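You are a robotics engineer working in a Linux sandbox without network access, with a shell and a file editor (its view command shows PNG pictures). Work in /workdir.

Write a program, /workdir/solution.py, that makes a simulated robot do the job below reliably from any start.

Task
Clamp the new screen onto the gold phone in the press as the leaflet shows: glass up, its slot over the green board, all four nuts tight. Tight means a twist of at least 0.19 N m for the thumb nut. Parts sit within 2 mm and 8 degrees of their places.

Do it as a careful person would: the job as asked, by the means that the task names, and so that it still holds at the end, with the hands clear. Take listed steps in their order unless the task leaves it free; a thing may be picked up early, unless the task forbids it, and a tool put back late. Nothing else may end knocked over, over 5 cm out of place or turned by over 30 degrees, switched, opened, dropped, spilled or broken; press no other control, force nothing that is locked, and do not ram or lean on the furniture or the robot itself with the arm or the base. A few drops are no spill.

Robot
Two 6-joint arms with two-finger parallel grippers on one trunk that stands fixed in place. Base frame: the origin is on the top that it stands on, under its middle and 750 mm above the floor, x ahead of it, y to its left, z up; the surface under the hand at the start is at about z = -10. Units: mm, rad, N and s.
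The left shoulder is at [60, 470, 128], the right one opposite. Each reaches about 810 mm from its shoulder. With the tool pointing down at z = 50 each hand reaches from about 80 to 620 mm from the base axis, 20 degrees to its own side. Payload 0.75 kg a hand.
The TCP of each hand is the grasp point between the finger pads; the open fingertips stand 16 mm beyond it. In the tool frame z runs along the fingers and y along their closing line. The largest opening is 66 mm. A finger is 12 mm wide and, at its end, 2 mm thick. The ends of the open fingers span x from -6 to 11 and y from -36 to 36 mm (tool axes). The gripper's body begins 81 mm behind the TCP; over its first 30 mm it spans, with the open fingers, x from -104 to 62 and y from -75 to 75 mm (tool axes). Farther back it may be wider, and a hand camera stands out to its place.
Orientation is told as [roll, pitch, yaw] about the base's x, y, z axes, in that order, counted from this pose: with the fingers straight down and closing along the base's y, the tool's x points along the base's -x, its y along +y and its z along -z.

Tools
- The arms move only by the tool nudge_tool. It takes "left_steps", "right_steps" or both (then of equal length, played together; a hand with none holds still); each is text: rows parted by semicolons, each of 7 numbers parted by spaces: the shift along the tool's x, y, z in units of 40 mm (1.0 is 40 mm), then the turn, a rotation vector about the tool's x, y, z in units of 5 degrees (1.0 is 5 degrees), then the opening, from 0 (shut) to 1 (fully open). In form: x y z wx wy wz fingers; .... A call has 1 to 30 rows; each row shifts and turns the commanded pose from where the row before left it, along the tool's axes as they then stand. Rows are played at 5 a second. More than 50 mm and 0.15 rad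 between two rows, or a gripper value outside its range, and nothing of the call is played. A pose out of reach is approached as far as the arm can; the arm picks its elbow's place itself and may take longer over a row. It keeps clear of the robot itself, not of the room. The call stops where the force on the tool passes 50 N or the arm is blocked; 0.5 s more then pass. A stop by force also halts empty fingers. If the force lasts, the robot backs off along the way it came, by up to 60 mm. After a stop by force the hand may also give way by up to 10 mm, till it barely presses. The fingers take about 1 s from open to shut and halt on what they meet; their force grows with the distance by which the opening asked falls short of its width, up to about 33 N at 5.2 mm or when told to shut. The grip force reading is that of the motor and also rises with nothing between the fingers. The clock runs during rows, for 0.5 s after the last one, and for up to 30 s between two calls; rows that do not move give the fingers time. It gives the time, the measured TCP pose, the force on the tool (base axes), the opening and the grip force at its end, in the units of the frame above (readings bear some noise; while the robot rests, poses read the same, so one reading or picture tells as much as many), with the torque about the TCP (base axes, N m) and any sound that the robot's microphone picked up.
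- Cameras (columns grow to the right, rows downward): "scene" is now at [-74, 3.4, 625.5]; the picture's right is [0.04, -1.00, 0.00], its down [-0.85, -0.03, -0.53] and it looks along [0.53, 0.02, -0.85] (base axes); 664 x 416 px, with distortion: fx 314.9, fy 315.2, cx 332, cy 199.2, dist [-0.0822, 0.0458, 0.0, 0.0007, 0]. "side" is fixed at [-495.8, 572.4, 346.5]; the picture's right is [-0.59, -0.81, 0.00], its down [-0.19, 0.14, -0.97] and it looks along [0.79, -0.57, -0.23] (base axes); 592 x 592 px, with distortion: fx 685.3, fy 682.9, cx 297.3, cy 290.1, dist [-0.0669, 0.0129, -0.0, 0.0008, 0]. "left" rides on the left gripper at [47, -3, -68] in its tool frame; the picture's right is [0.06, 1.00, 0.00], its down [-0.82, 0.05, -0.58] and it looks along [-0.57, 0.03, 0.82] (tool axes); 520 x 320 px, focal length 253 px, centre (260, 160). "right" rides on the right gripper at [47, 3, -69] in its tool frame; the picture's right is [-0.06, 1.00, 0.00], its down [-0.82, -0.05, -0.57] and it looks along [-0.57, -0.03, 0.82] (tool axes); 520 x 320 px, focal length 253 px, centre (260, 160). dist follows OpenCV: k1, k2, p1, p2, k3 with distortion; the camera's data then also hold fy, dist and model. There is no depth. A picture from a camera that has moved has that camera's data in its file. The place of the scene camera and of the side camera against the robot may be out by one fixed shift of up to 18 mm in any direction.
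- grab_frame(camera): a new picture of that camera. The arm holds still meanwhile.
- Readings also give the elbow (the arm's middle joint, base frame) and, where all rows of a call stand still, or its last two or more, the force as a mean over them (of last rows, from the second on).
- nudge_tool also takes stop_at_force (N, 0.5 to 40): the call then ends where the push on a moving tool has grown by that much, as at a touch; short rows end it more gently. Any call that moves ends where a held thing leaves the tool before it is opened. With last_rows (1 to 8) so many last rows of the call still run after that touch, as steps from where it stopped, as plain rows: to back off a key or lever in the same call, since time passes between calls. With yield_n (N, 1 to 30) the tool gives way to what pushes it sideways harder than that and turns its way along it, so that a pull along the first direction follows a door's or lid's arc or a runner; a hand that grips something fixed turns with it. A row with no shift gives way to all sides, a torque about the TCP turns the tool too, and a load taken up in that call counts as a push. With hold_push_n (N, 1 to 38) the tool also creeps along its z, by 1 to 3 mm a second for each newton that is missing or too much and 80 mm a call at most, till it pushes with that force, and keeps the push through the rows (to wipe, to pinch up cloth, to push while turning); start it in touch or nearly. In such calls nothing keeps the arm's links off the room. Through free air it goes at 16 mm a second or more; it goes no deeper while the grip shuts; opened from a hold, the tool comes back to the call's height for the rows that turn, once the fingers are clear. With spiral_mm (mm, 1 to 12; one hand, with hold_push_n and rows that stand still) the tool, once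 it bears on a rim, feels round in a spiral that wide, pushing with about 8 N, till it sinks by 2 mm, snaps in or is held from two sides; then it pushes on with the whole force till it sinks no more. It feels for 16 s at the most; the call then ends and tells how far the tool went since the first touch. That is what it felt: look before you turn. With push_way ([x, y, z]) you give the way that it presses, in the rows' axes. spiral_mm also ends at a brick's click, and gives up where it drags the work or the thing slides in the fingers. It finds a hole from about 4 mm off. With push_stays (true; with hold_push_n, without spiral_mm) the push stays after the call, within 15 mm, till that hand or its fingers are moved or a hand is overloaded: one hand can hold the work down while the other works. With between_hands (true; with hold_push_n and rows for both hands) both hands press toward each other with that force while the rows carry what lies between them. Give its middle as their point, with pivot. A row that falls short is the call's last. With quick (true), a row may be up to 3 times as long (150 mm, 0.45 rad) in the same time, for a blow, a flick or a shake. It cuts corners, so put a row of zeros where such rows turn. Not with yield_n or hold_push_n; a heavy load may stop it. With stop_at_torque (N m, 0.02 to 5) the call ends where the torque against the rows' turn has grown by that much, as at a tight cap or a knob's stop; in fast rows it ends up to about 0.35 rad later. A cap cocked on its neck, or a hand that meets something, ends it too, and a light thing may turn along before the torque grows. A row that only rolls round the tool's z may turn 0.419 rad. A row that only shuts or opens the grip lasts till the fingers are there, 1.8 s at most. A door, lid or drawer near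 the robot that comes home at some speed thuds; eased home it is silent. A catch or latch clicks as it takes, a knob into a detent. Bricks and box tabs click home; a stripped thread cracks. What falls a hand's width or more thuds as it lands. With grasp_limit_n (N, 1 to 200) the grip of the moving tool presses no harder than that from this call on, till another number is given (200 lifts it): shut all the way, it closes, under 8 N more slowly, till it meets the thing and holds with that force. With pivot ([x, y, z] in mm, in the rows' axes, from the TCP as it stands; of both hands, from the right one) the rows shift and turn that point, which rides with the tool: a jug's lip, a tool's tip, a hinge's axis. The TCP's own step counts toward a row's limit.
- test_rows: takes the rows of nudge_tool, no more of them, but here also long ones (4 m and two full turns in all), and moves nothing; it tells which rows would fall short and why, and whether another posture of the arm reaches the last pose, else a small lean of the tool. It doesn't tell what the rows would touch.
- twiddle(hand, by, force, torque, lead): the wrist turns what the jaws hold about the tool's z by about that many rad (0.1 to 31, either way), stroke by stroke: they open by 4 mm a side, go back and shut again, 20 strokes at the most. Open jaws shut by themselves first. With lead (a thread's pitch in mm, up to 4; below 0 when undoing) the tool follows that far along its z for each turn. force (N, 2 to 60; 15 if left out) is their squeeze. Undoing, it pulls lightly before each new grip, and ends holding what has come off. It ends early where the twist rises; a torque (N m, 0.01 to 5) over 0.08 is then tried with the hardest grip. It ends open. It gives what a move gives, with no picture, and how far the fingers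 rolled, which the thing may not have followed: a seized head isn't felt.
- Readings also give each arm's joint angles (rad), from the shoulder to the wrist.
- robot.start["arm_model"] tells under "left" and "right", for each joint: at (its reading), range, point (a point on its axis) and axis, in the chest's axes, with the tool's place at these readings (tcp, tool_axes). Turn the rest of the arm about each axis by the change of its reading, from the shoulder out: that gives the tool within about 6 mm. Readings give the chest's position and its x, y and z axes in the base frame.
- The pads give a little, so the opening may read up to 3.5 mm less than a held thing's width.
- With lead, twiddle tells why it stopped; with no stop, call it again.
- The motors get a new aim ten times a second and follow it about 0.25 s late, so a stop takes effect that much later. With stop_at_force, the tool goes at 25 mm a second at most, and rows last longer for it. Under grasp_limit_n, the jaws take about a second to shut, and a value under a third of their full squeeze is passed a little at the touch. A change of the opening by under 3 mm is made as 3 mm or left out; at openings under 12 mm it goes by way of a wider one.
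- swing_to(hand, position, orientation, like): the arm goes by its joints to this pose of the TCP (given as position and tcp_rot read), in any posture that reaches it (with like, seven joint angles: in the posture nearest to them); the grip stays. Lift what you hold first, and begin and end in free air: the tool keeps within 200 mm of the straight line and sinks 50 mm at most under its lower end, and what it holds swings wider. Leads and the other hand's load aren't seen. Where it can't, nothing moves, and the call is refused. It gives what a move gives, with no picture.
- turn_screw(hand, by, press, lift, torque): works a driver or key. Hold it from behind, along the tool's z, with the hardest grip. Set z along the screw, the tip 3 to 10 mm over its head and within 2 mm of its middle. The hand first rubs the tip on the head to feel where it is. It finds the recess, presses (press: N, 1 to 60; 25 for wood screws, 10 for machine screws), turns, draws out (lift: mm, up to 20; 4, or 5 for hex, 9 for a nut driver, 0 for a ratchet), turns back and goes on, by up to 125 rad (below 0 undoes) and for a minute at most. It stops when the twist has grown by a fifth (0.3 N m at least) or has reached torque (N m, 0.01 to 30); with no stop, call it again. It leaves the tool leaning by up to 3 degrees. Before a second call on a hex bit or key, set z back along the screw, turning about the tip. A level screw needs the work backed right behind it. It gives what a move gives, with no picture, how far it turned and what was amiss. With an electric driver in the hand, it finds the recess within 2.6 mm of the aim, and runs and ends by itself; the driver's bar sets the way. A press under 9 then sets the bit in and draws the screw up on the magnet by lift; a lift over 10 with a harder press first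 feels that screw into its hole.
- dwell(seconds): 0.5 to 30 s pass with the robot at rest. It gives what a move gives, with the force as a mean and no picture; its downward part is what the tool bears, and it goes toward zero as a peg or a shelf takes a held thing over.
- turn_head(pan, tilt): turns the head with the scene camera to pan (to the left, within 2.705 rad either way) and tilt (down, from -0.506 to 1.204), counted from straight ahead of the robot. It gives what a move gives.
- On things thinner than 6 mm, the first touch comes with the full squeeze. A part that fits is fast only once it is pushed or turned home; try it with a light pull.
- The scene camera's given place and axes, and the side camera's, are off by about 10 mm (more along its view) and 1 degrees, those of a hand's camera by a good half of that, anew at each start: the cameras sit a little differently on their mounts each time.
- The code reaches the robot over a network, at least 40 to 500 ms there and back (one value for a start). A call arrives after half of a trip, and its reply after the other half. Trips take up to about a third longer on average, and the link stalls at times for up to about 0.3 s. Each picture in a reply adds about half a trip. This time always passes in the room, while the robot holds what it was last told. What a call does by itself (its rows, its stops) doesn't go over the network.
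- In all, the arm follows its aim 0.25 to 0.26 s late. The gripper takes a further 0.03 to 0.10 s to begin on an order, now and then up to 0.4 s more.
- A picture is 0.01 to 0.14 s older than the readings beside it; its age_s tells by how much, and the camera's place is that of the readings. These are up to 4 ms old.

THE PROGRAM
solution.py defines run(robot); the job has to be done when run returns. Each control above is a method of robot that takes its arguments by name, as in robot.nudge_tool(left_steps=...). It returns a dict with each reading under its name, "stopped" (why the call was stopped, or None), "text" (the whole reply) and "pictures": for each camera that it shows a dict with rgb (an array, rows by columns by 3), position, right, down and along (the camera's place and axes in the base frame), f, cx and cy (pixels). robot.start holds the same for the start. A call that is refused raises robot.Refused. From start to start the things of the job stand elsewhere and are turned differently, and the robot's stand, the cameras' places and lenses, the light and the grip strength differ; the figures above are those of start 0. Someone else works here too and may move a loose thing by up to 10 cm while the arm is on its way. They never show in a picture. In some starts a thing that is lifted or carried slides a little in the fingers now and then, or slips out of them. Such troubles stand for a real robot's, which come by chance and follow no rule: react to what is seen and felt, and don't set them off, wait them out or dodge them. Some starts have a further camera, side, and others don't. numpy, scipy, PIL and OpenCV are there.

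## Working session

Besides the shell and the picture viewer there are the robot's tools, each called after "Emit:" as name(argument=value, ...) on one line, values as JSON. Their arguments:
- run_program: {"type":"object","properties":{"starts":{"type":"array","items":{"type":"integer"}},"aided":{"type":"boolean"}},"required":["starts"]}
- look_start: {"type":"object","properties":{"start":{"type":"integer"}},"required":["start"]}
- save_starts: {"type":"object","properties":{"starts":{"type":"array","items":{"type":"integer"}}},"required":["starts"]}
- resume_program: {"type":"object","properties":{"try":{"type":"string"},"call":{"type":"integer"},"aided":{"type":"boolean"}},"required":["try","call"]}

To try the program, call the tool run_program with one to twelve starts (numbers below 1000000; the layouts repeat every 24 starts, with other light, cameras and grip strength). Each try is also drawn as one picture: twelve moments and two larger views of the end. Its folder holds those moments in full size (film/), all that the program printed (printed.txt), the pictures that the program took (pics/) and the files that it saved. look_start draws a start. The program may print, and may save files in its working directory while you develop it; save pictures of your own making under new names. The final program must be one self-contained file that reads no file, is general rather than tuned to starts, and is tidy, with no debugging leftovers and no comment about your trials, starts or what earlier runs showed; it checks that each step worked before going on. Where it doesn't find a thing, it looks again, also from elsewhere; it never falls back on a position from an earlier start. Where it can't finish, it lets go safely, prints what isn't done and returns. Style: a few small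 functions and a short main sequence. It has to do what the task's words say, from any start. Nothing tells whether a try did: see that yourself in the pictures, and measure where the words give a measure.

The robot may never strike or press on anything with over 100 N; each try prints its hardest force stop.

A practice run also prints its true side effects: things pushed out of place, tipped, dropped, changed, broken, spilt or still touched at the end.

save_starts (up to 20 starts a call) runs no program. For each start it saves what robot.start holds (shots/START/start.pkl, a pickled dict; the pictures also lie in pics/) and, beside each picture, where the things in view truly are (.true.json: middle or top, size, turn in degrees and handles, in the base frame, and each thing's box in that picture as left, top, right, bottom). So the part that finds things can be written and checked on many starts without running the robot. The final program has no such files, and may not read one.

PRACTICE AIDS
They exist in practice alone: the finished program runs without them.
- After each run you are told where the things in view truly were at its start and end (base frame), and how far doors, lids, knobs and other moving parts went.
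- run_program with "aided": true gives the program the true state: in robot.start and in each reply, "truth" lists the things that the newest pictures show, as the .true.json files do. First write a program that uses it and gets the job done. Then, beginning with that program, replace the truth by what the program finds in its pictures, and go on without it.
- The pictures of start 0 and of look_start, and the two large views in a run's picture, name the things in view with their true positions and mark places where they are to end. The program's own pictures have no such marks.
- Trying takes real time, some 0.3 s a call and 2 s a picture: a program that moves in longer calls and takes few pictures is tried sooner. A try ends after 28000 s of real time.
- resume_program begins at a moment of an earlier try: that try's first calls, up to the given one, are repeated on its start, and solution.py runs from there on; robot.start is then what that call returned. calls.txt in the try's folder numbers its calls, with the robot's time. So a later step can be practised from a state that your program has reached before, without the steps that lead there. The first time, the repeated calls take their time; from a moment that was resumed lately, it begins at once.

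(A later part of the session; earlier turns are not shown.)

```bash
cd /workdir && cat src/a_core.py
```

```text
"""Clamp a new screen onto a phone in a screw press, in the order of the press's leaflet.

Lengths are in mm and angles in rad. Poses are 4 x 4 matrices. A part's frame lies at the middle of
its underside. A hand's frame lies between the fingertips, with z toward the wrist and x away from
the hand's camera. The kit's measures are nominal; their common scale is measured at each start.
"""
from collections import namedtuple
from contextlib import suppress
from copy import copy
from itertools import islice, product

import cv2
import numpy as np
from numpy import pi
from numpy.linalg import inv, norm
from scipy.linalg import block_diag
from scipy.optimize import least_squares
from scipy.spatial.transform import Rotation


class Trouble(Exception):
    """A step did not work out."""


# ---------------------------------------------------------------- poses

def pose(place=(0, 0, 0), turn=(0, 0, 0)):
    frame = np.eye(4)
    frame[:3, :3] = cv2.Rodrigues(np.array(turn, float))[0]
    frame[:3, 3] = place
    return frame


def level(place, yaw=0.0):
    return pose(place, (0, 0, yaw))


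def from_axes(place, axes):
    return pose(place, Rotation.from_matrix(np.transpose(axes)).as_rotvec())


def twist(frame):
    return np.r_[frame[:3, 3], Rotation.from_matrix(frame[:3, :3]).as_rotvec()]


def apply(frame, points):
    return np.asarray(points) @ frame[:3, :3].T + frame[:3, 3]


def raised(frame, height):
    return pose((0, 0, height)) @ frame


def at_height(frame, height):
    return raised(frame, height - frame[2, 3])


def sized(frame, scale):
    return pose(frame[:3, 3] * (scale - 1)) @ frame


def bearing(vector):
    return np.arctan2(vector[1], vector[0])


def wrapped(angle):
    return (angle + pi) % (2 * pi) - pi


def apart(a, b):
    return norm(a[:2, 3] - b[:2, 3])


def spread(*deviations):
    return np.diag(np.square(deviations))


# ---------------------------------------------------------------- shapes

# Colours weigh a picture's red, green, blue and shine.
DARK = np.array([-1, -1, -1, 0]) / 3
GOLD = np.array([0.5, 0.3, -0.8, 0])
BLUE = np.array([-0.5, -0.2, 0.7, 0])
RED = np.array([0.8, -0.7, -0.1, 0])
GREEN = np.array([-0.6, 0.8, -0.2, 0])
YELLOW = np.array([0.26, 0.66, -0.68, 0])
SHINE = np.array([0, 0, 0, 0.7])

DECK = 14
HOLES = [(68.5, 0), (50, 36), (50, -36), (-50, 36), (-50, -36), (-68.5, 0)]
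STUDS = [(31, 48), (-31, -48), (31, -48), (-31, 48)]
STUD_TOP = 72
SLABS = {"phone": (124, 59, 8), "screen": (123.5, 58.5, 2.4), "pad": (123, 58, 6),
         "plate": (123, 58, 10), "bar": (122, 18, 10), "tray": (120, 74, 14), "cradle": (102, 47, 11),
         "press": (180, 124, DECK)}
ROUNDS = {"peg": [(9, 5.8), (30, 5.8), (36, 3.6)], "washer": [(0, 9.55), (6, 9.55)],
          "nut": [(3.8, 13.3), (12.8, 13.3), (14, 11.5)]}
STACK = {"phone": 2, "screen": 10, "pad": 12.4, "plate": 18.4}
PIN = 2.8
TOPPLED = pose((-20, 0, 6), (0, pi / 2, 0))
SLOPE = pose(turn=(0, -pi / 3, 0))


def block(xs, ys, zs):
    return np.stack(np.meshgrid(xs, ys, zs), -1).reshape(-1, 3)


def ring(x, y, z, radius, count=24):
    turn = np.arange(count) * 2 * pi / count
    return np.c_[x + radius * np.cos(turn), y + radius * np.sin(turn), np.full(count, z)]


def oblong(length, width, z, radius=0.01, x=0.0):
    turn = (np.arange(4)[:, None] + np.linspace(0, 1, 5)).ravel() * pi / 2
    signs = np.repeat([(1, 1), (-1, 1), (-1, -1), (1, -1)], 5, axis=0)
    corners = signs * (length / 2 - radius, width / 2 - radius) + (x, 0)
    return np.c_[corners + radius * np.c_[np.cos(turn), np.sin(turn)], np.full(20, z)]


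def edges(line, colour, count, closed=True):
    """Rows of point, tangent and the colour that the line's left side has more of."""
    line = np.vstack([line, line[:1]]) if closed else np.array(line, float)
    steps = np.diff(line, axis=0)
    ends = np.cumsum(norm(steps, axis=1))
    along = (np.arange(count) + 0.5) / count * ends[-1]
    index = np.searchsorted(ends, along)
    tangents = steps[index] / norm(steps[index], axis=1, keepdims=True)
    points = line[index + 1] - tangents * (ends[index] - along)[:, None]
    return np.c_[points, tangents, np.tile(colour, (count, 1))]


def silhouette(points, eye):
    """The points that bound a convex body, anticlockwise as the eye sees them."""
    back = (eye - points.mean(0)) / norm(eye - points.mean(0))
    across = np.cross((0.1, 1, 0.2), back)
    rays = (points - eye) / ((eye - points) @ back)[:, None]
    plane = np.c_[rays @ across, rays @ np.cross(back, across)]
    return points[cv2.convexHull(np.float32(plane * 1000), returnPoints=False).ravel()]


def hidden(spots, points, eye):
    """Which of these spots the eye sees within the bounds of a convex body, or close beside them."""
    rays = silhouette(points, eye) - eye
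    outward = np.cross(rays, np.roll(rays, -1, axis=0))
    return ((spots - eye) @ outward.T < 2 * norm(outward, axis=1)).all(1)


def body(kind):
    if kind == "toppled peg":
        return apply(TOPPLED, np.vstack([body("peg"), ring(0, 0, 0, PIN)]))
    if kind == "leaflet":
        return apply(SLOPE, block((5, 220), (-216, 216), 0))
    if kind in ROUNDS:
        return np.vstack([ring(0, 0, z, radius) for z, radius in ROUNDS[kind]])
    length, width, height = SLABS[kind]
    return np.vstack([oblong(length, width, z, 8 if 50 < width < 60 else 1) for z in (0, height)])


def press_edges(eye):
    rim = edges(oblong(180, 124, DECK), BLUE, 120)
    rim[np.cross(eye - rim[:, :3], rim[:, 3:6])[:, 2] > 0, 6:] -= 0.7 * DARK
    found = [rim, edges(oblong(116, 52, DECK + 2), DARK, 60)]
    found += [edges(ring(x, y, DECK, 2.95), DARK, 10) for x, y in HOLES]
    for x, y in STUDS:
        side = np.cross((0, 0, 1), eye - (x, y, 0))
        side *= 4.05 / norm(side)
        low, high = np.array([x, y, DECK + 35]), np.array([x, y, DECK + 47])
        found += [edges([low + side, high + side], -DARK, 5, False),
                  edges([high - side, low - side], -DARK, 5, False)]
    return found


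def peg_edges(eye):
    pin = edges(silhouette(np.vstack([ring(0, 0, z, PIN) for z in (0.5, 9)]), eye), GOLD, 20)
    points = pin[:, :3]
    crossing = points + (eye - points) * (9 - points[:, 2:]) / np.maximum(eye[2] - points[:, 2:], 1e-6)
    return [edges(silhouette(body("peg"), eye), GOLD, 48),
            pin[(points[:, 2] < 8) & (norm(crossing[:, :2], axis=1) > 6.5)]]


def outline(kind, eye):
    """The edges of a thing that an eye in its frame sees."""
    if kind == "press":
        return np.vstack(press_edges(eye))
    if kind == "peg":
        return np.vstack(peg_edges(eye))
    if kind == "toppled peg":
        rows = outline("peg", apply(inv(TOPPLED), eye))
        return np.c_[apply(TOPPLED, rows[:, :3]), rows[:, 3:6] @ TOPPLED[:3, :3].T, [SHINE] * len(rows)]
    if kind == "leaflet":
        line = apply(SLOPE, [(150, 216, 0), (0, 216, 0), (0, -216, 0), (150, -216, 0)])
        return edges(line, BLUE - DARK, 70, False)
    if kind == "corner":
        return edges([(-450, 0, 0), (0, 0, 0), (0, 300, 0)], GOLD, 80, False)
    top = body(kind)[:, 2].max()
    face = body(kind)[body(kind)[:, 2] == top]
    if kind == "washer":
        shaded = norm(eye) < 180  # under the hand, its face is no brighter than its side
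        rim = (silhouette(body(kind), eye), YELLOW) if shaded else (ring(0, 0, top, 9.9), GOLD - DARK)
        found = [edges(*rim, 48), edges(ring(0, 0, top, 4.3), DARK, 16)]
    elif kind == "nut":
        found = [edges(silhouette(body(kind), eye), DARK + BLUE, 48), edges(ring(0, 0, top, 4.25), DARK, 12)]
    elif kind == "phone":
        found = [edges(oblong(118, 54, top, 6), 0.6 * DARK + BLUE, 60),
                 edges(oblong(67.5, 40.2, top, 1, -11.6), DARK, 32),
                 edges(oblong(22.7, 43.5, top, x=43.2), GREEN, 32)]
    elif kind == "screen":
        found = [edges(face, BLUE - DARK, 60), edges(oblong(92, 51.5, top), DARK, 60),
                 edges(oblong(2.6, 19, top, 1.2, 53.8), DARK, 14)]
    elif kind == "bar":
        found = [edges(silhouette(body(kind), eye), RED, 70)]
        found += [edges(ring(x, 0, top, 4.1), DARK, 12) for x in (-48, 48)]
    elif kind == "tray":
        found = [edges(face, -DARK, 50)]
        found += [edges(ring(x, y, top, 3.5), DARK, 6) for x in (-42, 0, 42) for y in (-21, 21)]
    elif kind == "pad":
        found = [edges(silhouette(body(kind), eye), BLUE, 90)]
    else:
        found = [edges(face, BLUE - 0.4 * DARK, 90)]
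    return np.vstack(found)


def finger_corners(width, side, up):
    """A finger's section, up from its tip: near outer, near inner, far inner and far outer corner."""
    near, far = -8.25 - 0.2 * up, 1.7 + 0.362 * up
    inner, outer = side * (width / 2 + 0.1 * up), side * (width / 2 + 1.65 + 0.436 * up)
    return np.array([(near, outer, up), (near, inner, up), (far, inner, up), (far, outer, up)])


def finger_edges(width):
    found = []
    for side in (1, -1):
        tip, root = finger_corners(width, side, 0), finger_corners(width, side, 36)
        for line, count in (([root[0], tip[0]], 24), (tip[1:3], 10), ([tip[2], root[2]], 24)):
            found.append(edges(line[::side], DARK, count, False))
    return np.vstack(found)


# ---------------------------------------------------------------- pictures

EDGE_BIAS = 0.25


class View:
    """A picture with the pose of its camera. Its shine is what is golder or brighter than the ground around."""

    def __init__(self, picture, camera, fingers=()):
        rgb = cv2.GaussianBlur(np.float32(picture["rgb"]), (0, 0), 0.7)
        self.camera = camera
        self.focal = np.array([picture["f"], picture.get("fy", picture["f"])])
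        self.centre = np.array([picture["cx"], picture["cy"]]) - 0.5
        self.lens = picture.get("dist", (0, 0))
        self.free = np.pad(np.ones_like(rgb[4:, 4:, 0]), 2)
        self.free = self.without(fingers).free
        ground = np.uint8(np.where(self.free[..., None], rgb, np.median(rgb[self.free > 0], axis=0)))
        ground = cv2.medianBlur(ground, min(int(50 * self.focal[0] / abs(self.eye[2])), 150) | 1)
        excess = np.log((rgb + 12) / (ground + 12.0))
        shine = np.tanh(2.5 * np.maximum(excess @ np.c_[GOLD, -DARK][:3], 0).sum(-1))
        shine = cv2.morphologyEx(shine, cv2.MORPH_CLOSE, np.ones((3, 3)))
        self.image = np.float32(np.dstack([rgb + 12, 100 * np.exp(shine)]))
        self.log = np.log(self.image)

    @property
    def eye(self):
        return self.camera[:3, 3]

    def pixels(self, points):
        local = apply(inv(self.camera), points)
        flat = local[..., :2] / np.maximum(local[..., 2:], 1)
        square = np.minimum((flat ** 2).sum(-1, keepdims=True), 2)
        return flat * (1 + self.lens[0] * square + self.lens[1] * square ** 2) * self.focal + self.centre

    @staticmethod
    def read(image, pixels):
        """The image's values at these pixels; zero outside it."""
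        spots = np.float32(pixels).reshape(-1, 2)
        padded = np.resize(spots, (len(spots) // 512 + 1, 512, 2))
        values = cv2.remap(image, padded, None, cv2.INTER_LINEAR).reshape(-1, *image.shape[2:])
        return values[:len(spots)].reshape(pixels.shape[:-1] + image.shape[2:])

    def without(self, bodies):
        """This view, with what lies behind these convex bodies left out of all fits."""
        view = copy(self)
        view.free = self.free.copy()
        for points in bodies:
            hull = cv2.convexHull(np.int32(np.clip(self.pixels(points), -9999, 9999)))
            cv2.fillConvexPoly(view.free, hull, 0)
            cv2.polylines(view.free, [hull], True, 0, 7)
        return view

    def edge_gaps(self, spots, normals, colours, reach):
        """How far along each normal an edge lies, which spots are in view and which have an edge."""
        steps = np.arange(-reach - 1, reach + 1.1, 0.5)
        strip = self.read(self.image, spots[:, None] + steps[:, None] * normals[:, None])
        slope = (strip[:, :-2] - strip[:, 2:]) / (strip.mean(1, keepdims=True) + 1)
        strength, steps = np.einsum("nsc,nc->ns", slope, colours), steps[1:-1]
        low, mid, high = strength[:, :-2], strength[:, 1:-1], strength[:, 2:]
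        peaks = mid * (mid >= low) * (mid >= high) * np.exp(-0.5 * (steps[1:-1] / reach) ** 2)
        best = np.arange(len(spots)), peaks.argmax(1)
        shift = (low - high)[best] / np.minimum((low - 2 * mid + high)[best], -1e-9) / 4
        gaps = steps[1:-1][best[1]] + np.clip(shift, -0.5, 0.5)
        seen = self.read(self.free, spots) > 0.99
        return gaps, seen, seen & (peaks[best] > 0.02)

    def fit(self, shape, guess, doubt, slop, about=None):
        """The pose near the guess at which a shape's edges meet the picture's.

        doubt is the guess's covariance as a twist in its own frame, or in the frame `about`; slop is
        how far its edges may lie from their places. Also gives the share of the edges in view that
        are met, and the doubt that is left.
        """
        about = guess if about is None else about
        inside, prior, state = inv(about) @ guess, block_diag(inv(doubt), EDGE_BIAS ** -2), np.zeros(7)
        widest = max(slop * self.focal[0] / norm(self.eye - guess[:3, 3]), 2.5)

        def placed(x):
            return about @ pose(x[:3], x[3:6]) @ inside

        for reach in [*np.geomspace(widest, 2, 2 + int(2.5 * np.log(widest / 2))), 2]:
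            rows = shape(apply(inv(placed(state)), self.eye))
            spots = self.pixels(apply(placed(state), rows[:, :3]))
            along = self.pixels(apply(placed(state), rows[:, :3] + 0.1 * rows[:, 3:6])) - spots
            normals = along[:, ::-1] * (-1, 1) / (norm(along, axis=1, keepdims=True) + 1e-9)
            gaps, seen, found = self.edge_gaps(spots + state[6] * normals, normals, rows[:, 6:], reach)
            moved = [self.pixels(apply(placed(state + step), rows[:, :3])) for step in np.eye(7)[:6] * 1e-4]
            slopes = np.c_[((moved - spots) * normals).sum(-1).T * 1e4, np.ones(len(rows))]
            step = np.zeros(7)
            for _ in range(8):
                weights = found / (1 + ((gaps - slopes @ step) * 4 / reach) ** 2)
                weights *= 4 * min(1, 30 / (weights.sum() + 1))
                left = inv(slopes.T * weights @ slopes + prior)
                step = left @ (slopes.T * weights @ gaps - prior @ state)
            state += step
        met = found & (abs(gaps - slopes @ step) < 0.9)
        return placed(state), met.sum() / max(seen.sum(), 10, 0.1 * len(rows)), left[:6, :6]

    def match(self, shape, eye, places, yaws, gap):
        """Scores a shape, seen from this eye, at many level poses by the contrast across its edges."""
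        rows = shape(eye)
        inward = np.cross(eye - rows[:, :3], rows[:, 3:6])
        inward *= gap / norm(inward, axis=1, keepdims=True)
        pairs = np.array([rows[:, :3] + inward, rows[:, :3] - inward])
        scores, chosen = np.zeros(len(places)), np.arange(len(places))
        for stride in (5, 1):
            x, y, z = np.moveaxis(pairs[:, ::stride], -1, 0)
            for part in np.array_split(chosen, len(chosen) // 4000 + 1):
                cos, sin = np.cos(yaws[part, None, None]), np.sin(yaws[part, None, None])
                turned = np.stack([cos * x - sin * y, sin * x + cos * y, z + 0 * cos], -1)
                spots = self.pixels(turned + places[part, None, None])
                values, seen = self.read(self.log, spots), self.read(self.free, spots).min(1) > 0.99
                contrast = np.tanh(((values[:, 0] - values[:, 1]) * rows[::stride, 6:]).sum(-1) / 0.2)
                scores[part] = (contrast * seen).sum(1) / np.maximum(seen.sum(1), 0.7 * x.shape[1])
            chosen = np.argsort(-scores)[:1500] if stride > 1 else chosen[np.argsort(-scores[chosen])]
        return [(level(places[index], yaws[index]), scores[index]) for index in chosen]


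# ---------------------------------------------------------------- arms

TIPS = pose((0, 0, 16), (0, pi, 0))
FULL_OPENING = 66
WRIST = (0, 0, 216)
PADS = np.array([-2.5, 0, 0])
SPAN = 599
GRIPPER = np.vstack([block((-62, -46, -31), (-21, -7, 7, 21), (68, 97)),
                     block((-32, 0, 32), np.linspace(-75, 75, 11), (97, 130)),
                     block((55, 80, 104), (-30, 0, 30), (108, 150))]
                    + [ring(0, 0, z, 48, 10) for z in (170, 220, 260)])


def finger_bodies(width):
    for side in (1, -1):
        corners = [finger_corners(width, side, up) for up in (0, 45)]
        yield np.vstack(corners + [corners[1] + (-8, 0, 5)])
        yield block((-22, 16), side * (width / 2 + np.array([8, 34])), (56, 85))


def camera_of(picture):
    return from_axes(picture["position"], [picture[axis] for axis in ("right", "down", "along")])


class Arm:
    """An arm with the errors of its joints' zeros and of its camera's mount taken out."""

    def __init__(self, robot, name):
        model, used = robot.start["arm_model"][name], [0, 1, 3, 4, 5, 6]
        chest = np.array(robot.start["chest position"])
        self.robot, self.name, self.side = robot, name, 1 if name == "left" else -1
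        self.zero, self.axes = np.array(model["at"])[used], np.array(model["axis"])[used]
        self.axes /= norm(self.axes, axis=1, keepdims=True)
        self.pivots = np.array(model["point"])[used] + chest
        self.home = from_axes(model["tcp"] + chest, model["tool_axes"]) @ TIPS
        self.limits = np.array(model["range"])[used]
        self.offsets, self.lead, self.opening = np.zeros(6), np.zeros(6), FULL_OPENING
        self.note(robot.start)
        self.mount = inv(self.hand) @ camera_of(robot.start["pictures"][name])
        self.told_mount, self.snaps = self.mount, 1

    def forward(self, joints):
        """The hand's pose at these joint angles, and its Jacobian."""
        frame, axes, pivots = np.eye(4), [], []
        for axis, pivot, angle in zip(self.axes, self.pivots, joints - self.zero):
            axes.append(frame[:3, :3] @ axis)
            pivots.append(apply(frame, pivot))
            frame = frame @ pose(pivot, axis * angle) @ pose(-pivot)
        frame = frame @ self.home
        return frame, np.c_[np.cross(axes, frame[:3, 3] - pivots), axes].T

    def solve(self, target, joints):
        for _ in range(60):
            frame, jacobian = self.forward(joints)
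            step = np.linalg.solve(jacobian, np.r_[(target - frame)[:3, 3], twist(target @ inv(frame))[3:]])
            joints = joints + step / max(1, abs(step).max() / 0.3)
            if abs(step).max() < 1e-5:
                return joints
        raise Trouble("a pose is out of the %s arm's reach" % self.name)

    def note(self, reply):
        place, angles = reply[self.name + "_position"], reply[self.name + "_tcp_rot"]
        tool = pose(place, Rotation.from_euler("xyz", angles).as_rotvec()) @ pose(turn=(0, pi, 0))
        self.joints = self.solve(tool @ TIPS, np.delete(reply[self.name + "_joint angles"], 2))
        self.width, self.stopped = reply[self.name + "_width"], reply.get("stopped")
        self.support = reply[self.name + "_wrist_force"][2]
        *self.tipping, self.torque = reply[self.name + "_wrist_torque"]

    @property
    def hand(self):
        return self.forward(self.joints + self.offsets)[0]

    @property
    def roll(self):
        return self.side * self.joints[5]

    def outward(self, frame):
        """The way from the shoulder to the wrist with the hand at this pose."""
        return apply(frame, WRIST) - self.pivots[1]

    def within_reach(self, frame):
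        """This pose, drawn in as far as the arm needs, or pushed out till the elbow is clear of the wall."""
        way, radii = self.outward(frame), np.arange(160, 400, 5)
        heading = way[:2] / norm(way[:2])
        lean = np.arctan2(way[2], radii) + np.arccos(np.minimum(np.hypot(way[2], radii) / SPAN, 1)) + 0.28
        nearest = radii[np.argmax(50 * abs(heading[0]) - 320 * np.cos(lean) * heading[1] < 125)]
        radius = np.clip(norm(way[:2]), nearest, np.sqrt(max(SPAN ** 2 - way[2] ** 2, 0)))
        return pose((*heading * radius - way[:2], 0)) @ frame

    def posture(self, frame):
        """The motor angles that put the hand at this pose."""
        joints = self.solve(frame, np.array([bearing(self.outward(frame)), 0.4, 1.4, 0, 1.4, 0]))
        if wrapped(joints[4]) < 0:
            joints = self.solve(frame, joints * (1, 1, 1, 1, -1, 1) + (0, 0, 0, pi, 0, pi))
        return wrapped(joints - self.offsets)

    def reaches(self, frame):
        """Whether the arm can hold this pose clear of its joints' limits and of a straight wrist."""
        if apart(self.within_reach(frame), frame) > 2:
            return False
        try:
            joints = self.posture(frame)
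        except Trouble:
            return False
        inside = (self.limits[:, 0] + 0.07 < joints) & (joints < self.limits[:, 1] - 0.07)
        return inside.all() and joints[2] > 0.3 and abs(joints[3]) < 1.7 and joints[4] > 0.4

    def allowed(self, over, frame, margin):
        """Whether the robot lets the arm come down to a pose near its body, and stray this far from it."""
        strays = [pose(place) @ frame for place in ring(0, 0, -2 - margin / 2, margin, 4)]
        path = [self.joints + self.lead, *map(self.posture, [over, *strays])]
        reply = self.robot.test_rows(**self.steps((*self.row(a, b), 1) for a, b in zip(path, path[1:])))
        return "robot's body" not in reply["text"]

    def sight_line(self, frame):
        """Points on the way from the camera to the fingertips, with the hand at this pose."""
        return apply(frame, np.linspace(self.mount[:3, 3], PADS - (0, 0, 8), 25)[:18])

    def viewpoint(self, point, height, back, swing=0.0):
        """A pose that shows a point between the fingers, from about this far above and back from it."""
        place = apply(level(point, bearing(point - self.pivots[1]) + swing), (-back, 0, height))
        for _ in range(4):
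            way = point - place
            pitch = 0.4 - np.arctan2(norm(way[:2]), height)
            frame = self.within_reach(level(place, bearing(way)) @ pose(turn=(0, pitch, 0)))
            place = frame[:3, 3]
        return frame

    def slack(self):
        """How far each joint's command has to lead it before friction lets it move."""
        stretch = (norm(self.outward(self.hand)[:2]) / 575) ** 2
        return np.array([3.5, 6 + 9 * stretch, 5 + 4 * stretch, 1.5, 1.5, 4]) / 1000

    def route(self, joints, target, pace):
        """Motor angles along a straight line; the wrist rolls the way that stays within its range."""
        start, goal = self.forward(joints + self.offsets)[0], self.posture(target)
        roll = goal[5] - joints[5]
        end = self.forward(np.r_[goal[:5], joints[5]] + self.offsets)[0]
        shift, turn = (end - start)[:3, 3], twist(inv(start) @ end)[3:]
        count = int(np.ceil(1.25 * max(norm(shift) / pace, (norm(turn) + abs(roll)) / 0.125) + 1e-9))
        path, joints = [], joints + self.offsets
        for share in np.arange(1, count + 1) / count:
            share -= np.sin(2 * pi * share) / (8 * pi)
            joints = self.solve(pose(shift * share) @ start @ pose(turn=turn * share), joints)
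            path.append(joints - self.offsets + np.eye(6)[5] * roll * share)
        return path

    def row(self, start, end):
        """The step between two sets of motor angles, in nudge_tool's units."""
        tools = [self.forward(joints)[0] @ inv(TIPS) for joints in (start, end)]
        return twist(inv(tools[0]) @ tools[1]) / np.repeat([40, np.radians(5)], 3)

    def steps(self, rows):
        return {self.name + "_steps": "; ".join(" ".join("%.5f" % value for value in row) for row in rows)}

    def send(self, rows, aim, options):
        self.note(self.robot.nudge_tool(**self.steps(rows), **options))
        self.lead = np.zeros(6) if self.stopped else aim - self.joints

    def play(self, aims, **options):
        """Leads the joints' commands through these angles, from the present command on."""
        path = [self.joints + self.lead]
        for aim in aims:
            shift, turn = norm(self.row(path[-1], aim).reshape(2, 3), axis=1)
            path += list(np.linspace(path[-1], aim, 2 + int(max(shift / 1.2, turn / 1.65)))[1:])
        for start in range(0, len(path) - 1, 30):
            part = path[start:start + 31]
            rows = [(*self.row(a, b), self.opening / FULL_OPENING) for a, b in zip(part, part[1:])]
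            self.send(rows, part[-1], options)
            if self.stopped:
                break

    def push(self, *targets, pace=35, **options):
        """Moves along straight lines, on which the hand may meet something."""
        slack, path, lead, aims = self.slack(), [self.joints], self.lead, []
        for target in targets:
            path += self.route(path[-1], target, pace)
            path += path[-1:] * 2
        for start, end in zip(path, path[1:]):
            lead = np.clip(lead + 8 * (end - start), -slack, slack)
            aims += [end + lead] if aims else [start + lead, end + lead]
        self.play(aims + aims[-1:], **options)
        return lead

    def move(self, *targets, pace=35):
        """Moves through free air, where nothing but friction keeps the joints from their commands."""
        self.lead = self.push(*targets, pace=pace)
        if self.stopped:
            raise Trouble("the %s arm was stopped: %s" % (self.name, self.stopped))

    def travel(self, target, height):
        """Goes to a pose, crossing the table no lower than this height."""
        low = [frame for frame in (self.hand, target) if frame[2, 3] < height - 5]
        self.move(*(self.within_reach(at_height(frame, height)) for frame in low), target)

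    def trim(self, point, shift):
        """Shifts a point of the hand's frame sideways, by the wrist alone."""
        frame, jacobian = self.forward(self.joints + self.offsets)
        lever = frame[:3, :3] @ point
        slopes = (jacobian[:3] + np.cross(jacobian[3:].T, lever).T)[:2, 3:5]
        lead = self.lead
        self.play([self.joints + lead + np.r_[0, 0, 0, np.linalg.solve(slopes, shift), 0]] * 3)
        self.lead = lead
        self.snap()

    def swivel(self, point, angle):
        """Turns the hand clockwise about a point of its frame."""
        aim = self.joints + self.lead
        self.play([self.solve(self.forward(aim)[0] @ level(point, -angle) @ pose(-point), aim)])

    def ease(self):
        """Takes the push out of the joints' commands."""
        self.play([self.joints])

    def bear(self, force, **options):
        """Pushes down; a little backward too, or else slanting fingers would slide ahead."""
        way = inv(self.hand @ inv(TIPS))[:3, :3] @ (*self.hand[:2, 2] / 2, -1)
        self.play([self.joints + self.lead] * 8, hold_push_n=force, push_way=(way / norm(way)).tolist(), **options)

    def grip(self, opening, **options):
        self.opening = min(opening, FULL_OPENING)
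        self.play([self.joints + self.lead] * 2, **options)

    def turn(self, angle):
        """Rolls the wrist clockwise."""
        count = int(abs(angle) / 0.415) + 1
        row = (0, 0, 0, 0, 0, np.degrees(angle / count) / 5, self.opening / FULL_OPENING)
        self.send([row] * count, self.joints + self.lead - np.eye(6)[5] * self.side * angle, {})

    def snap(self):
        """A picture from the hand; its camera's place also gives the finest reading of the joints."""
        picture = self.robot.grab_frame(camera=self.name)["pictures"][self.name]
        self.snaps += 1
        drift = twist(inv(self.forward(self.joints)[0] @ self.told_mount) @ camera_of(picture)) / self.snaps
        self.told_mount = self.told_mount @ pose(drift[:3], drift[3:])
        self.joints = self.solve(camera_of(picture) @ inv(self.told_mount), self.joints)
        return picture

    def look(self):
        picture = self.snap()
        fingers = [apply(self.hand, points) for points in finger_bodies(self.width)]
        return View(picture, self.hand @ self.mount, fingers)
```

```bash
cd /workdir && cat src/f_act.py src/h_job.py
```

```text
# ---------------------------------------------------------------- handling parts

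CARRY = 110
DRIFT = 0.6  # a hand that is pushed down strays away from its shoulder
SQUEEZE = {"screen": 12, "pad": 10, "phone": 20}


def above(bench, arm, frame):
    """The nearest pose over this one at which the hand and its load clear the low things."""
    cloud = GRIPPER if bench.load is None else np.vstack([GRIPPER, bench.load.points()])
    lowest = min(frame[2, 3], apply(frame, cloud)[:, 2].min())
    return arm.within_reach(raised(frame, max(0, bench.table + CARRY - lowest)))


def carry(bench, arm, target):
    """Takes the hand to a place above a pose, over the low things and round the tall ones."""
    bench.use(arm)
    cloud = np.vstack([hand_cloud(arm.width)] + ([bench.load.points()] if bench.load else []))
    ends = [above(bench, arm, frame) for frame in (arm.hand, target)]
    round_about = [arm.within_reach(level((260, end[1, 3], end[2, 3]), bearing(end[:, 0]))) for end in ends]

    def room(way):
        path, solids = [arm.posture(way[0])], bench.fixtures()
        with suppress(Trouble):
            for frame in way[1:]:
                path += arm.route(path[-1], frame, 35)
            return min(gaps(apply(arm.forward(joints + arm.offsets)[0], cloud), solids).min() for joints in path)
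        return -np.inf

    arm.move(*max([ends, [ends[0], *round_about, ends[1]]], key=lambda way: min(room(way), 12) - len(way)))


def aim(arm, point, place, tolerance):
    """Brings a point of the hand's frame over a place.

    The arm never comes to rest twice at quite the same spot, so each further miss counts for less.
    """
    count = 1
    for _ in range(5):
        miss = (place - apply(arm.hand, point))[:2]
        if norm(miss) < tolerance * count:
            break
        if norm(miss) > 4:
            arm.move(pose((*miss, 0)) @ arm.hand)
        else:
            arm.trim(point, miss / count)
            count += 1


class Load:
    """A part in a hand."""

    def __init__(self, bench, arm, thing, grip):
        self.bench, self.arm, self.thing, self.part, self.grip = bench, arm, thing, thing.part, grip
        self.slide = spread(2, 0.3, {"pad": 0.1, "washer": 0.3}.get(self.part, 1), 0.005, 0.02, 0.005)
        self.doubt = self.slide / (4 if self.part == "peg" else (1, 1, 1, 1, 9, 1) if self.part in STACK else 1)

    @property
    def frame(self):
        return self.arm.hand @ self.grip

    def points(self):
        return apply(self.grip, body(self.part) * self.thing.scale)

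    def fit(self, view, doubt, slop, swivel=0.0):
        """Fits the part's outline near its last place; the rubber pad is narrower in the grip."""
        hand, kind = self.arm.hand, self.part
        guess = hand @ pose(turn=(0, swivel, 0)) @ self.grip
        return max((view.fit(scaled(kind, self.thing.scale * np.array([1, width, 1])), guess, doubt, slop, hand)
                    for width in ((0.97, 0.985, 0.955, 1) if kind == "pad" else (1,))), key=lambda fit: fit[1])

    def follow(self, view):
        """Follows the part where it has slid or swivelled in the fingers."""
        fits = [self.fit(view, self.doubt, 2 * self.doubt[0, 0] ** 0.5)]
        if fits[0][1] < 0.85:
            fits += [self.fit(view, self.slide, 4), self.fit(view, 9 * self.slide, 12)]
        if fits[0][1] < 0.5 and self.part == "peg":
            fits += [self.fit(view, spread(2, 0.3, 2, 0.005, 0.15, 0.005), 3, swivel)
                     for swivel in (0.3, -0.3, 0.6, -0.6, 0.9, -0.9)]
        frame, share, doubt = max(fits, key=lambda fit: fit[1] + 0.15 * (fit is fits[0]))
        if share > (0.85 if self.part == "peg" and frame is not fits[0][0] else 0.6):
            self.grip, self.doubt = inv(self.arm.hand) @ frame, doubt + self.slide / 25

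    def look(self):
        """Checks on the part, unless a stud hides it; gives the view past it."""
        view = self.arm.look()
        if not holds(self.arm, self.thing):
            raise Trouble("the %s is not in the hand" % self.part)
        if self.bench.room(self.arm.sight_line(self.arm.hand)) > 4:
            self.follow(view)
        return view.without([apply(self.arm.hand, self.points())])


def holds(arm, thing):
    return abs(arm.width + 1.5 - WIDTHS[thing.part] * thing.scale) < 4


def pick(bench, move):
    """Takes a thing up, if it still lies as the move has it; tells whether it did."""
    arm, thing, axis = move.arm, move.thing, move.thing.upright()[:3, 2]

    def target():
        return min(grasps(bench, thing, *move.style), key=lambda hand: norm((hand - move.pick)[:3, :3]))

    arm.opening = FULL_OPENING
    behind = above(bench, arm, move.pick @ pose((-35 * (thing.part in SLABS), 0, 0)))
    carry(bench, arm, behind if bench.room(apply(behind, hand_cloud(FULL_OPENING))) > 12 else move.pick)
    bench.update(arm.look())
    shift, turn = norm(twist(inv(move.pick) @ target()).reshape(2, 3), axis=1)
    if thing not in bench.loose() or shift > 10 or turn > 0.3 or axis @ thing.upright()[:3, 2] < 0:
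        return False
    arm.grip(opening_for(thing))
    top = thing.points()[:, 2].max() + 6
    arm.move(above(bench, arm, target()), at_height(target(), max(bench.table + OVER_PEGS, top + 25)))
    arm.move(at_height(target(), top))
    if not thing.refind(arm.look()):
        bench.doubt(thing)
        raise Trouble("the %s is not under the hand" % thing.part)
    aim(arm, PADS, apply(target(), PADS), 0.7 if thing.part in STACK else 1.5)
    flat = thing.kind == "screen" and thing.points()[:, 2].min() < bench.table + 4
    lower(arm, at_height(arm.hand, target()[2, 3] + (-0.5 if flat else 1.5)))
    if arm.hand[2, 3] > target()[2, 3] + 2 or not thing.refit(arm.look(), 3):
        raise Trouble("the fingers do not get round the %s" % thing.part)
    aim(arm, PADS, apply(target(), PADS), 1.5)
    grip = inv(target()) @ thing.upright()
    grip[[0, 2], 3] = (inv(arm.hand) @ thing.upright())[[0, 2], 3]
    arm.grip(0, grasp_limit_n=SQUEEZE.get(thing.part, 200))
    if arm.width > WIDTHS[thing.part] * thing.scale + 1:  # fingertips that bear on the table can stall
        arm.ease()
        arm.grip(0)
    bench.take(thing)
    bench.load = Load(bench, arm, thing, grip)
    arm.move(raised(arm.hand, 25))
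    bench.load.look()
    return True


def lower(arm, goal):
    """Lowers the hand to a pose with a gentle push; tells whether it got down that far."""
    for beyond in (2.5, 4.5, 6.5):
        if arm.hand[2, 3] > goal[2, 3]:
            arm.push(raised(goal, -beyond))
        if arm.support > 8 or arm.stopped:
            break
    return arm.hand[2, 3] <= goal[2, 3]


def centre(bench, seat):
    """Sets the slab in the hand down anew till it lies in the middle of the room that the pegs leave it."""
    arm, part = bench.load.arm, bench.load.part
    for tolerance in (0.9, 1, 1.1, 1.3, 1.5, 1.7):
        arm.grip(0, grasp_limit_n=3)
        view, rest = arm.look(), arm.hand
        bench.see_press(view.without([apply(rest, bench.load.points())]))
        miss = bench.miss(view, part, seat)
        if not tolerance < norm(miss[:2]) < 5:
            break
        arm.grip(0, grasp_limit_n=SQUEEZE.get(part, 200))
        arm.move(raised(rest, 5))
        aim(arm, PADS, apply(rest, PADS) + miss, 0.4)
        lower(arm, at_height(arm.hand, rest[2, 3] + 1.5))


def release(bench):
    """Lets a part settle in a slack grip before the fingers open."""
    load, bench.load = bench.load, None
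    load.arm.grip(0, grasp_limit_n=3)
    load.arm.grip(opening_for(load.thing))
    load.arm.move(raised(load.arm.hand, max(bench.table + OVER_STUDS + 4 - load.arm.hand[2, 3], 35)))
    load.arm.grip(FULL_OPENING)


def confirm(bench, part, seat):
    """Makes sure that a part lies on its seat, with further looks from above if need be."""
    arm, place = bench.active, apply(bench.press.frame, seat[:3, 3])
    bench.fitted.append((part, seat))
    for swing in (None, 0, 0.9, -0.9):
        if swing is not None:
            arm.travel(arm.viewpoint(place, 125, 40, swing), bench.table + CARRY + 5)
        view = arm.look()
        bench.see_press(view)
        if bench.seated(view, part, seat):
            return
    bench.fitted.pop()
    raise Trouble("the %s does not lie on its seat" % part)


def approach(bench, target, height):
    """Brings the load to this height over its seat; tells whether the press was seen on the way."""
    load, arm = bench.load, bench.load.arm
    carry(bench, arm, target())
    bench.press.forget()
    seen = bench.see_press(load.look())
    if seen or load.part != "peg":
        arm.move(raised(target(), max(height + 14, bench.table + OVER_STUDS - 5 - target()[2, 3])))
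        arm.move(raised(target(), height))
        seen = bench.see_press(load.look()) or seen
    return seen


def fit_in(bench, seats):
    """Puts the part in the hand onto one of these seats, which are given in the press's frame."""
    load, arm, part = bench.load, bench.load.arm, bench.load.part
    planned = next(ways_to_put(bench, arm, load.thing, load.grip, bench.press.frame @ seats), None)
    if planned is None:
        raise Trouble("the %s lies too far off in the hand" % part)
    seat = min(seats, key=lambda seat: norm(bench.press.frame @ seat @ inv(load.grip) - planned[1]))

    def target():
        return bench.press.frame @ seat @ inv(load.grip)

    depth = (DECK if part == "peg" else DECK + 27 if part in STACK else STUD_TOP) * bench.scale - seat[2, 3]
    if not approach(bench, target, depth + 4):
        bench.find_press()
        if not approach(bench, target, depth + 4) and part == "peg":
            raise Trouble("the press is not where it was")
    for search in (0, 0, 1.2, -1.2, 2.2, -2.2):
        short = apply(level((0, 0, 0), bearing(arm.outward(target()))), (-DRIFT, 0, 0))
        place = (bench.press.frame @ seat)[:3, 3] + short + search * arm.hand[:3, 0]
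        aim(arm, load.grip[:3, 3], place, 0.35 if part == "peg" else 0.5)
        last = -0.7 if part in ROUNDS else 2 + max(0, load.grip[2, 3])  # fingertips under a slab land on the stack
        aimed = arm.hand
        for height in np.linspace(depth - 1.2, last, int(depth // 15) + 2):
            if not lower(arm, at_height(arm.hand if part == "peg" else aimed, target()[2, 3] + height)):
                break
        if part in ("peg", "nut"):
            load.look()
        off = inv(bench.press.frame @ seat) @ load.frame
        if off[2, 2] < 0.97:
            raise Trouble("the %s has turned in the fingers" % part)
        if off[2, 3] < (2 + abs(search) / 3 if part == "nut" else max(3.5, depth - 9)) and norm(off[:2, 3]) < 4:
            if part in ("pad", "plate"):
                centre(bench, seat)
            release(bench)
            return confirm(bench, part, seat)
        arm.move(raised(arm.hand, 12))
        arm.move(raised(target(), depth + 4))
        bench.see_press(load.look())
    raise Trouble("the %s does not go in" % part)


def set_down(bench, goals):
    """Puts the part in the hand on the table at one of these poses, if it can."""
    load, arm = bench.load, bench.load.arm
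    for _, planned in ways_to_put(bench, arm, load.thing, load.grip, goals):
        goal = planned @ load.grip
        carry(bench, arm, planned)
        arm.move(raised(planned, 30))
        load.follow(arm.look())
        arm.move(raised(goal @ inv(load.grip), 10))
        lower(arm, at_height(arm.hand, (goal @ inv(load.grip))[2, 3] + 1.5))
        release(bench)
        bench.update(arm.look())
        return True
    return False


# ---------------------------------------------------------------- the job

def free_seats(bench, part):
    """The poses on the press that are open to a part; the screen's slot goes over the phone's board."""
    if part == "screen":
        return np.array([raised(dict(bench.fitted)["phone"], 8 * bench.scale)])
    return np.array([variant for seat in bench.vacant(part) for variant in variants(part, seat)])


def install(bench):
    """Takes the next part to the press, by way of a free place on the table if no single grasp will do."""
    if not bench.missing("peg") and bench.missing("bar") == COUNTS["bar"]:
        bench.take_stock("peg")  # the pegs sit loosely, and any touch may have thrown one out
    part = next(filter(bench.missing, SEATS))
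    seats = free_seats(bench, part)
    for _ in range(5):
        goals = bench.press.frame @ seats
        move = next_move(bench, bench.find(part), goals)
        if not pick(bench, move):
            continue
        if move.goals is goals:
            return fit_in(bench, seats)
        if not set_down(bench, move.goals):
            break
    raise Trouble("the %s cannot be brought to the press" % part)


def let_go(bench):
    """Lays down what a hand holds, and takes both hands clear of the work."""
    if bench.load and bench.load.arm.width > 3:
        kind = "toppled peg" if bench.load.part == "peg" and bench.load.grip[2, 2] < 0.8 else bench.load.part
        any(set_down(bench, variants(spot.part, spot.upright())) for spot in free_spots(bench, kind))
    bench.load = None
    if bench.active:
        bench.active.grip(bench.active.width + 12)
        bench.active.move(above(bench, bench.active, bench.active.hand))
    let_up(bench)


def advance(bench):
    """Does the next step; after a mishap it looks over the press anew and tries again."""
    for bench.setbacks in range(8):
        try:
            if bench.setbacks:
                let_go(bench)
                bench.take_stock("peg" if bench.missing("bar") == COUNTS["bar"] else "nut")
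            return install(bench) if any(map(bench.missing, SEATS)) else turn_next_nut(bench)
        except (Trouble, bench.robot.Refused) as trouble:
            print("Setback: %s." % trouble)
    raise Trouble("a step failed again and again")


def clamp(bench):
    for _ in range(90):
        advance(bench)
        if len(bench.tight) == COUNTS["nut"]:
            let_go(bench)
            return bench.take_stock("peg")
    raise Trouble("the work keeps coming undone")


def report(bench):
    left = ["a %s is not in its place" % part for part in filter(bench.missing, SEATS)]
    left += ["the nuts are not all tight"] * (len(bench.tight) < COUNTS["nut"])
    print("Not done: %s." % "; ".join(left) if left else "The screen is clamped and all four nuts are tight.")


def run(robot):
    try:
        bench = Bench(robot)
    except (Trouble, robot.Refused) as trouble:
        return print("Nothing is done, since %s." % trouble)
    try:
        clamp(bench)
    except (Trouble, robot.Refused) as trouble:
        print("Stopping, since %s." % trouble)
    with suppress(Trouble, robot.Refused):
        let_go(bench)
        bench.use(None)
    report(bench)
```

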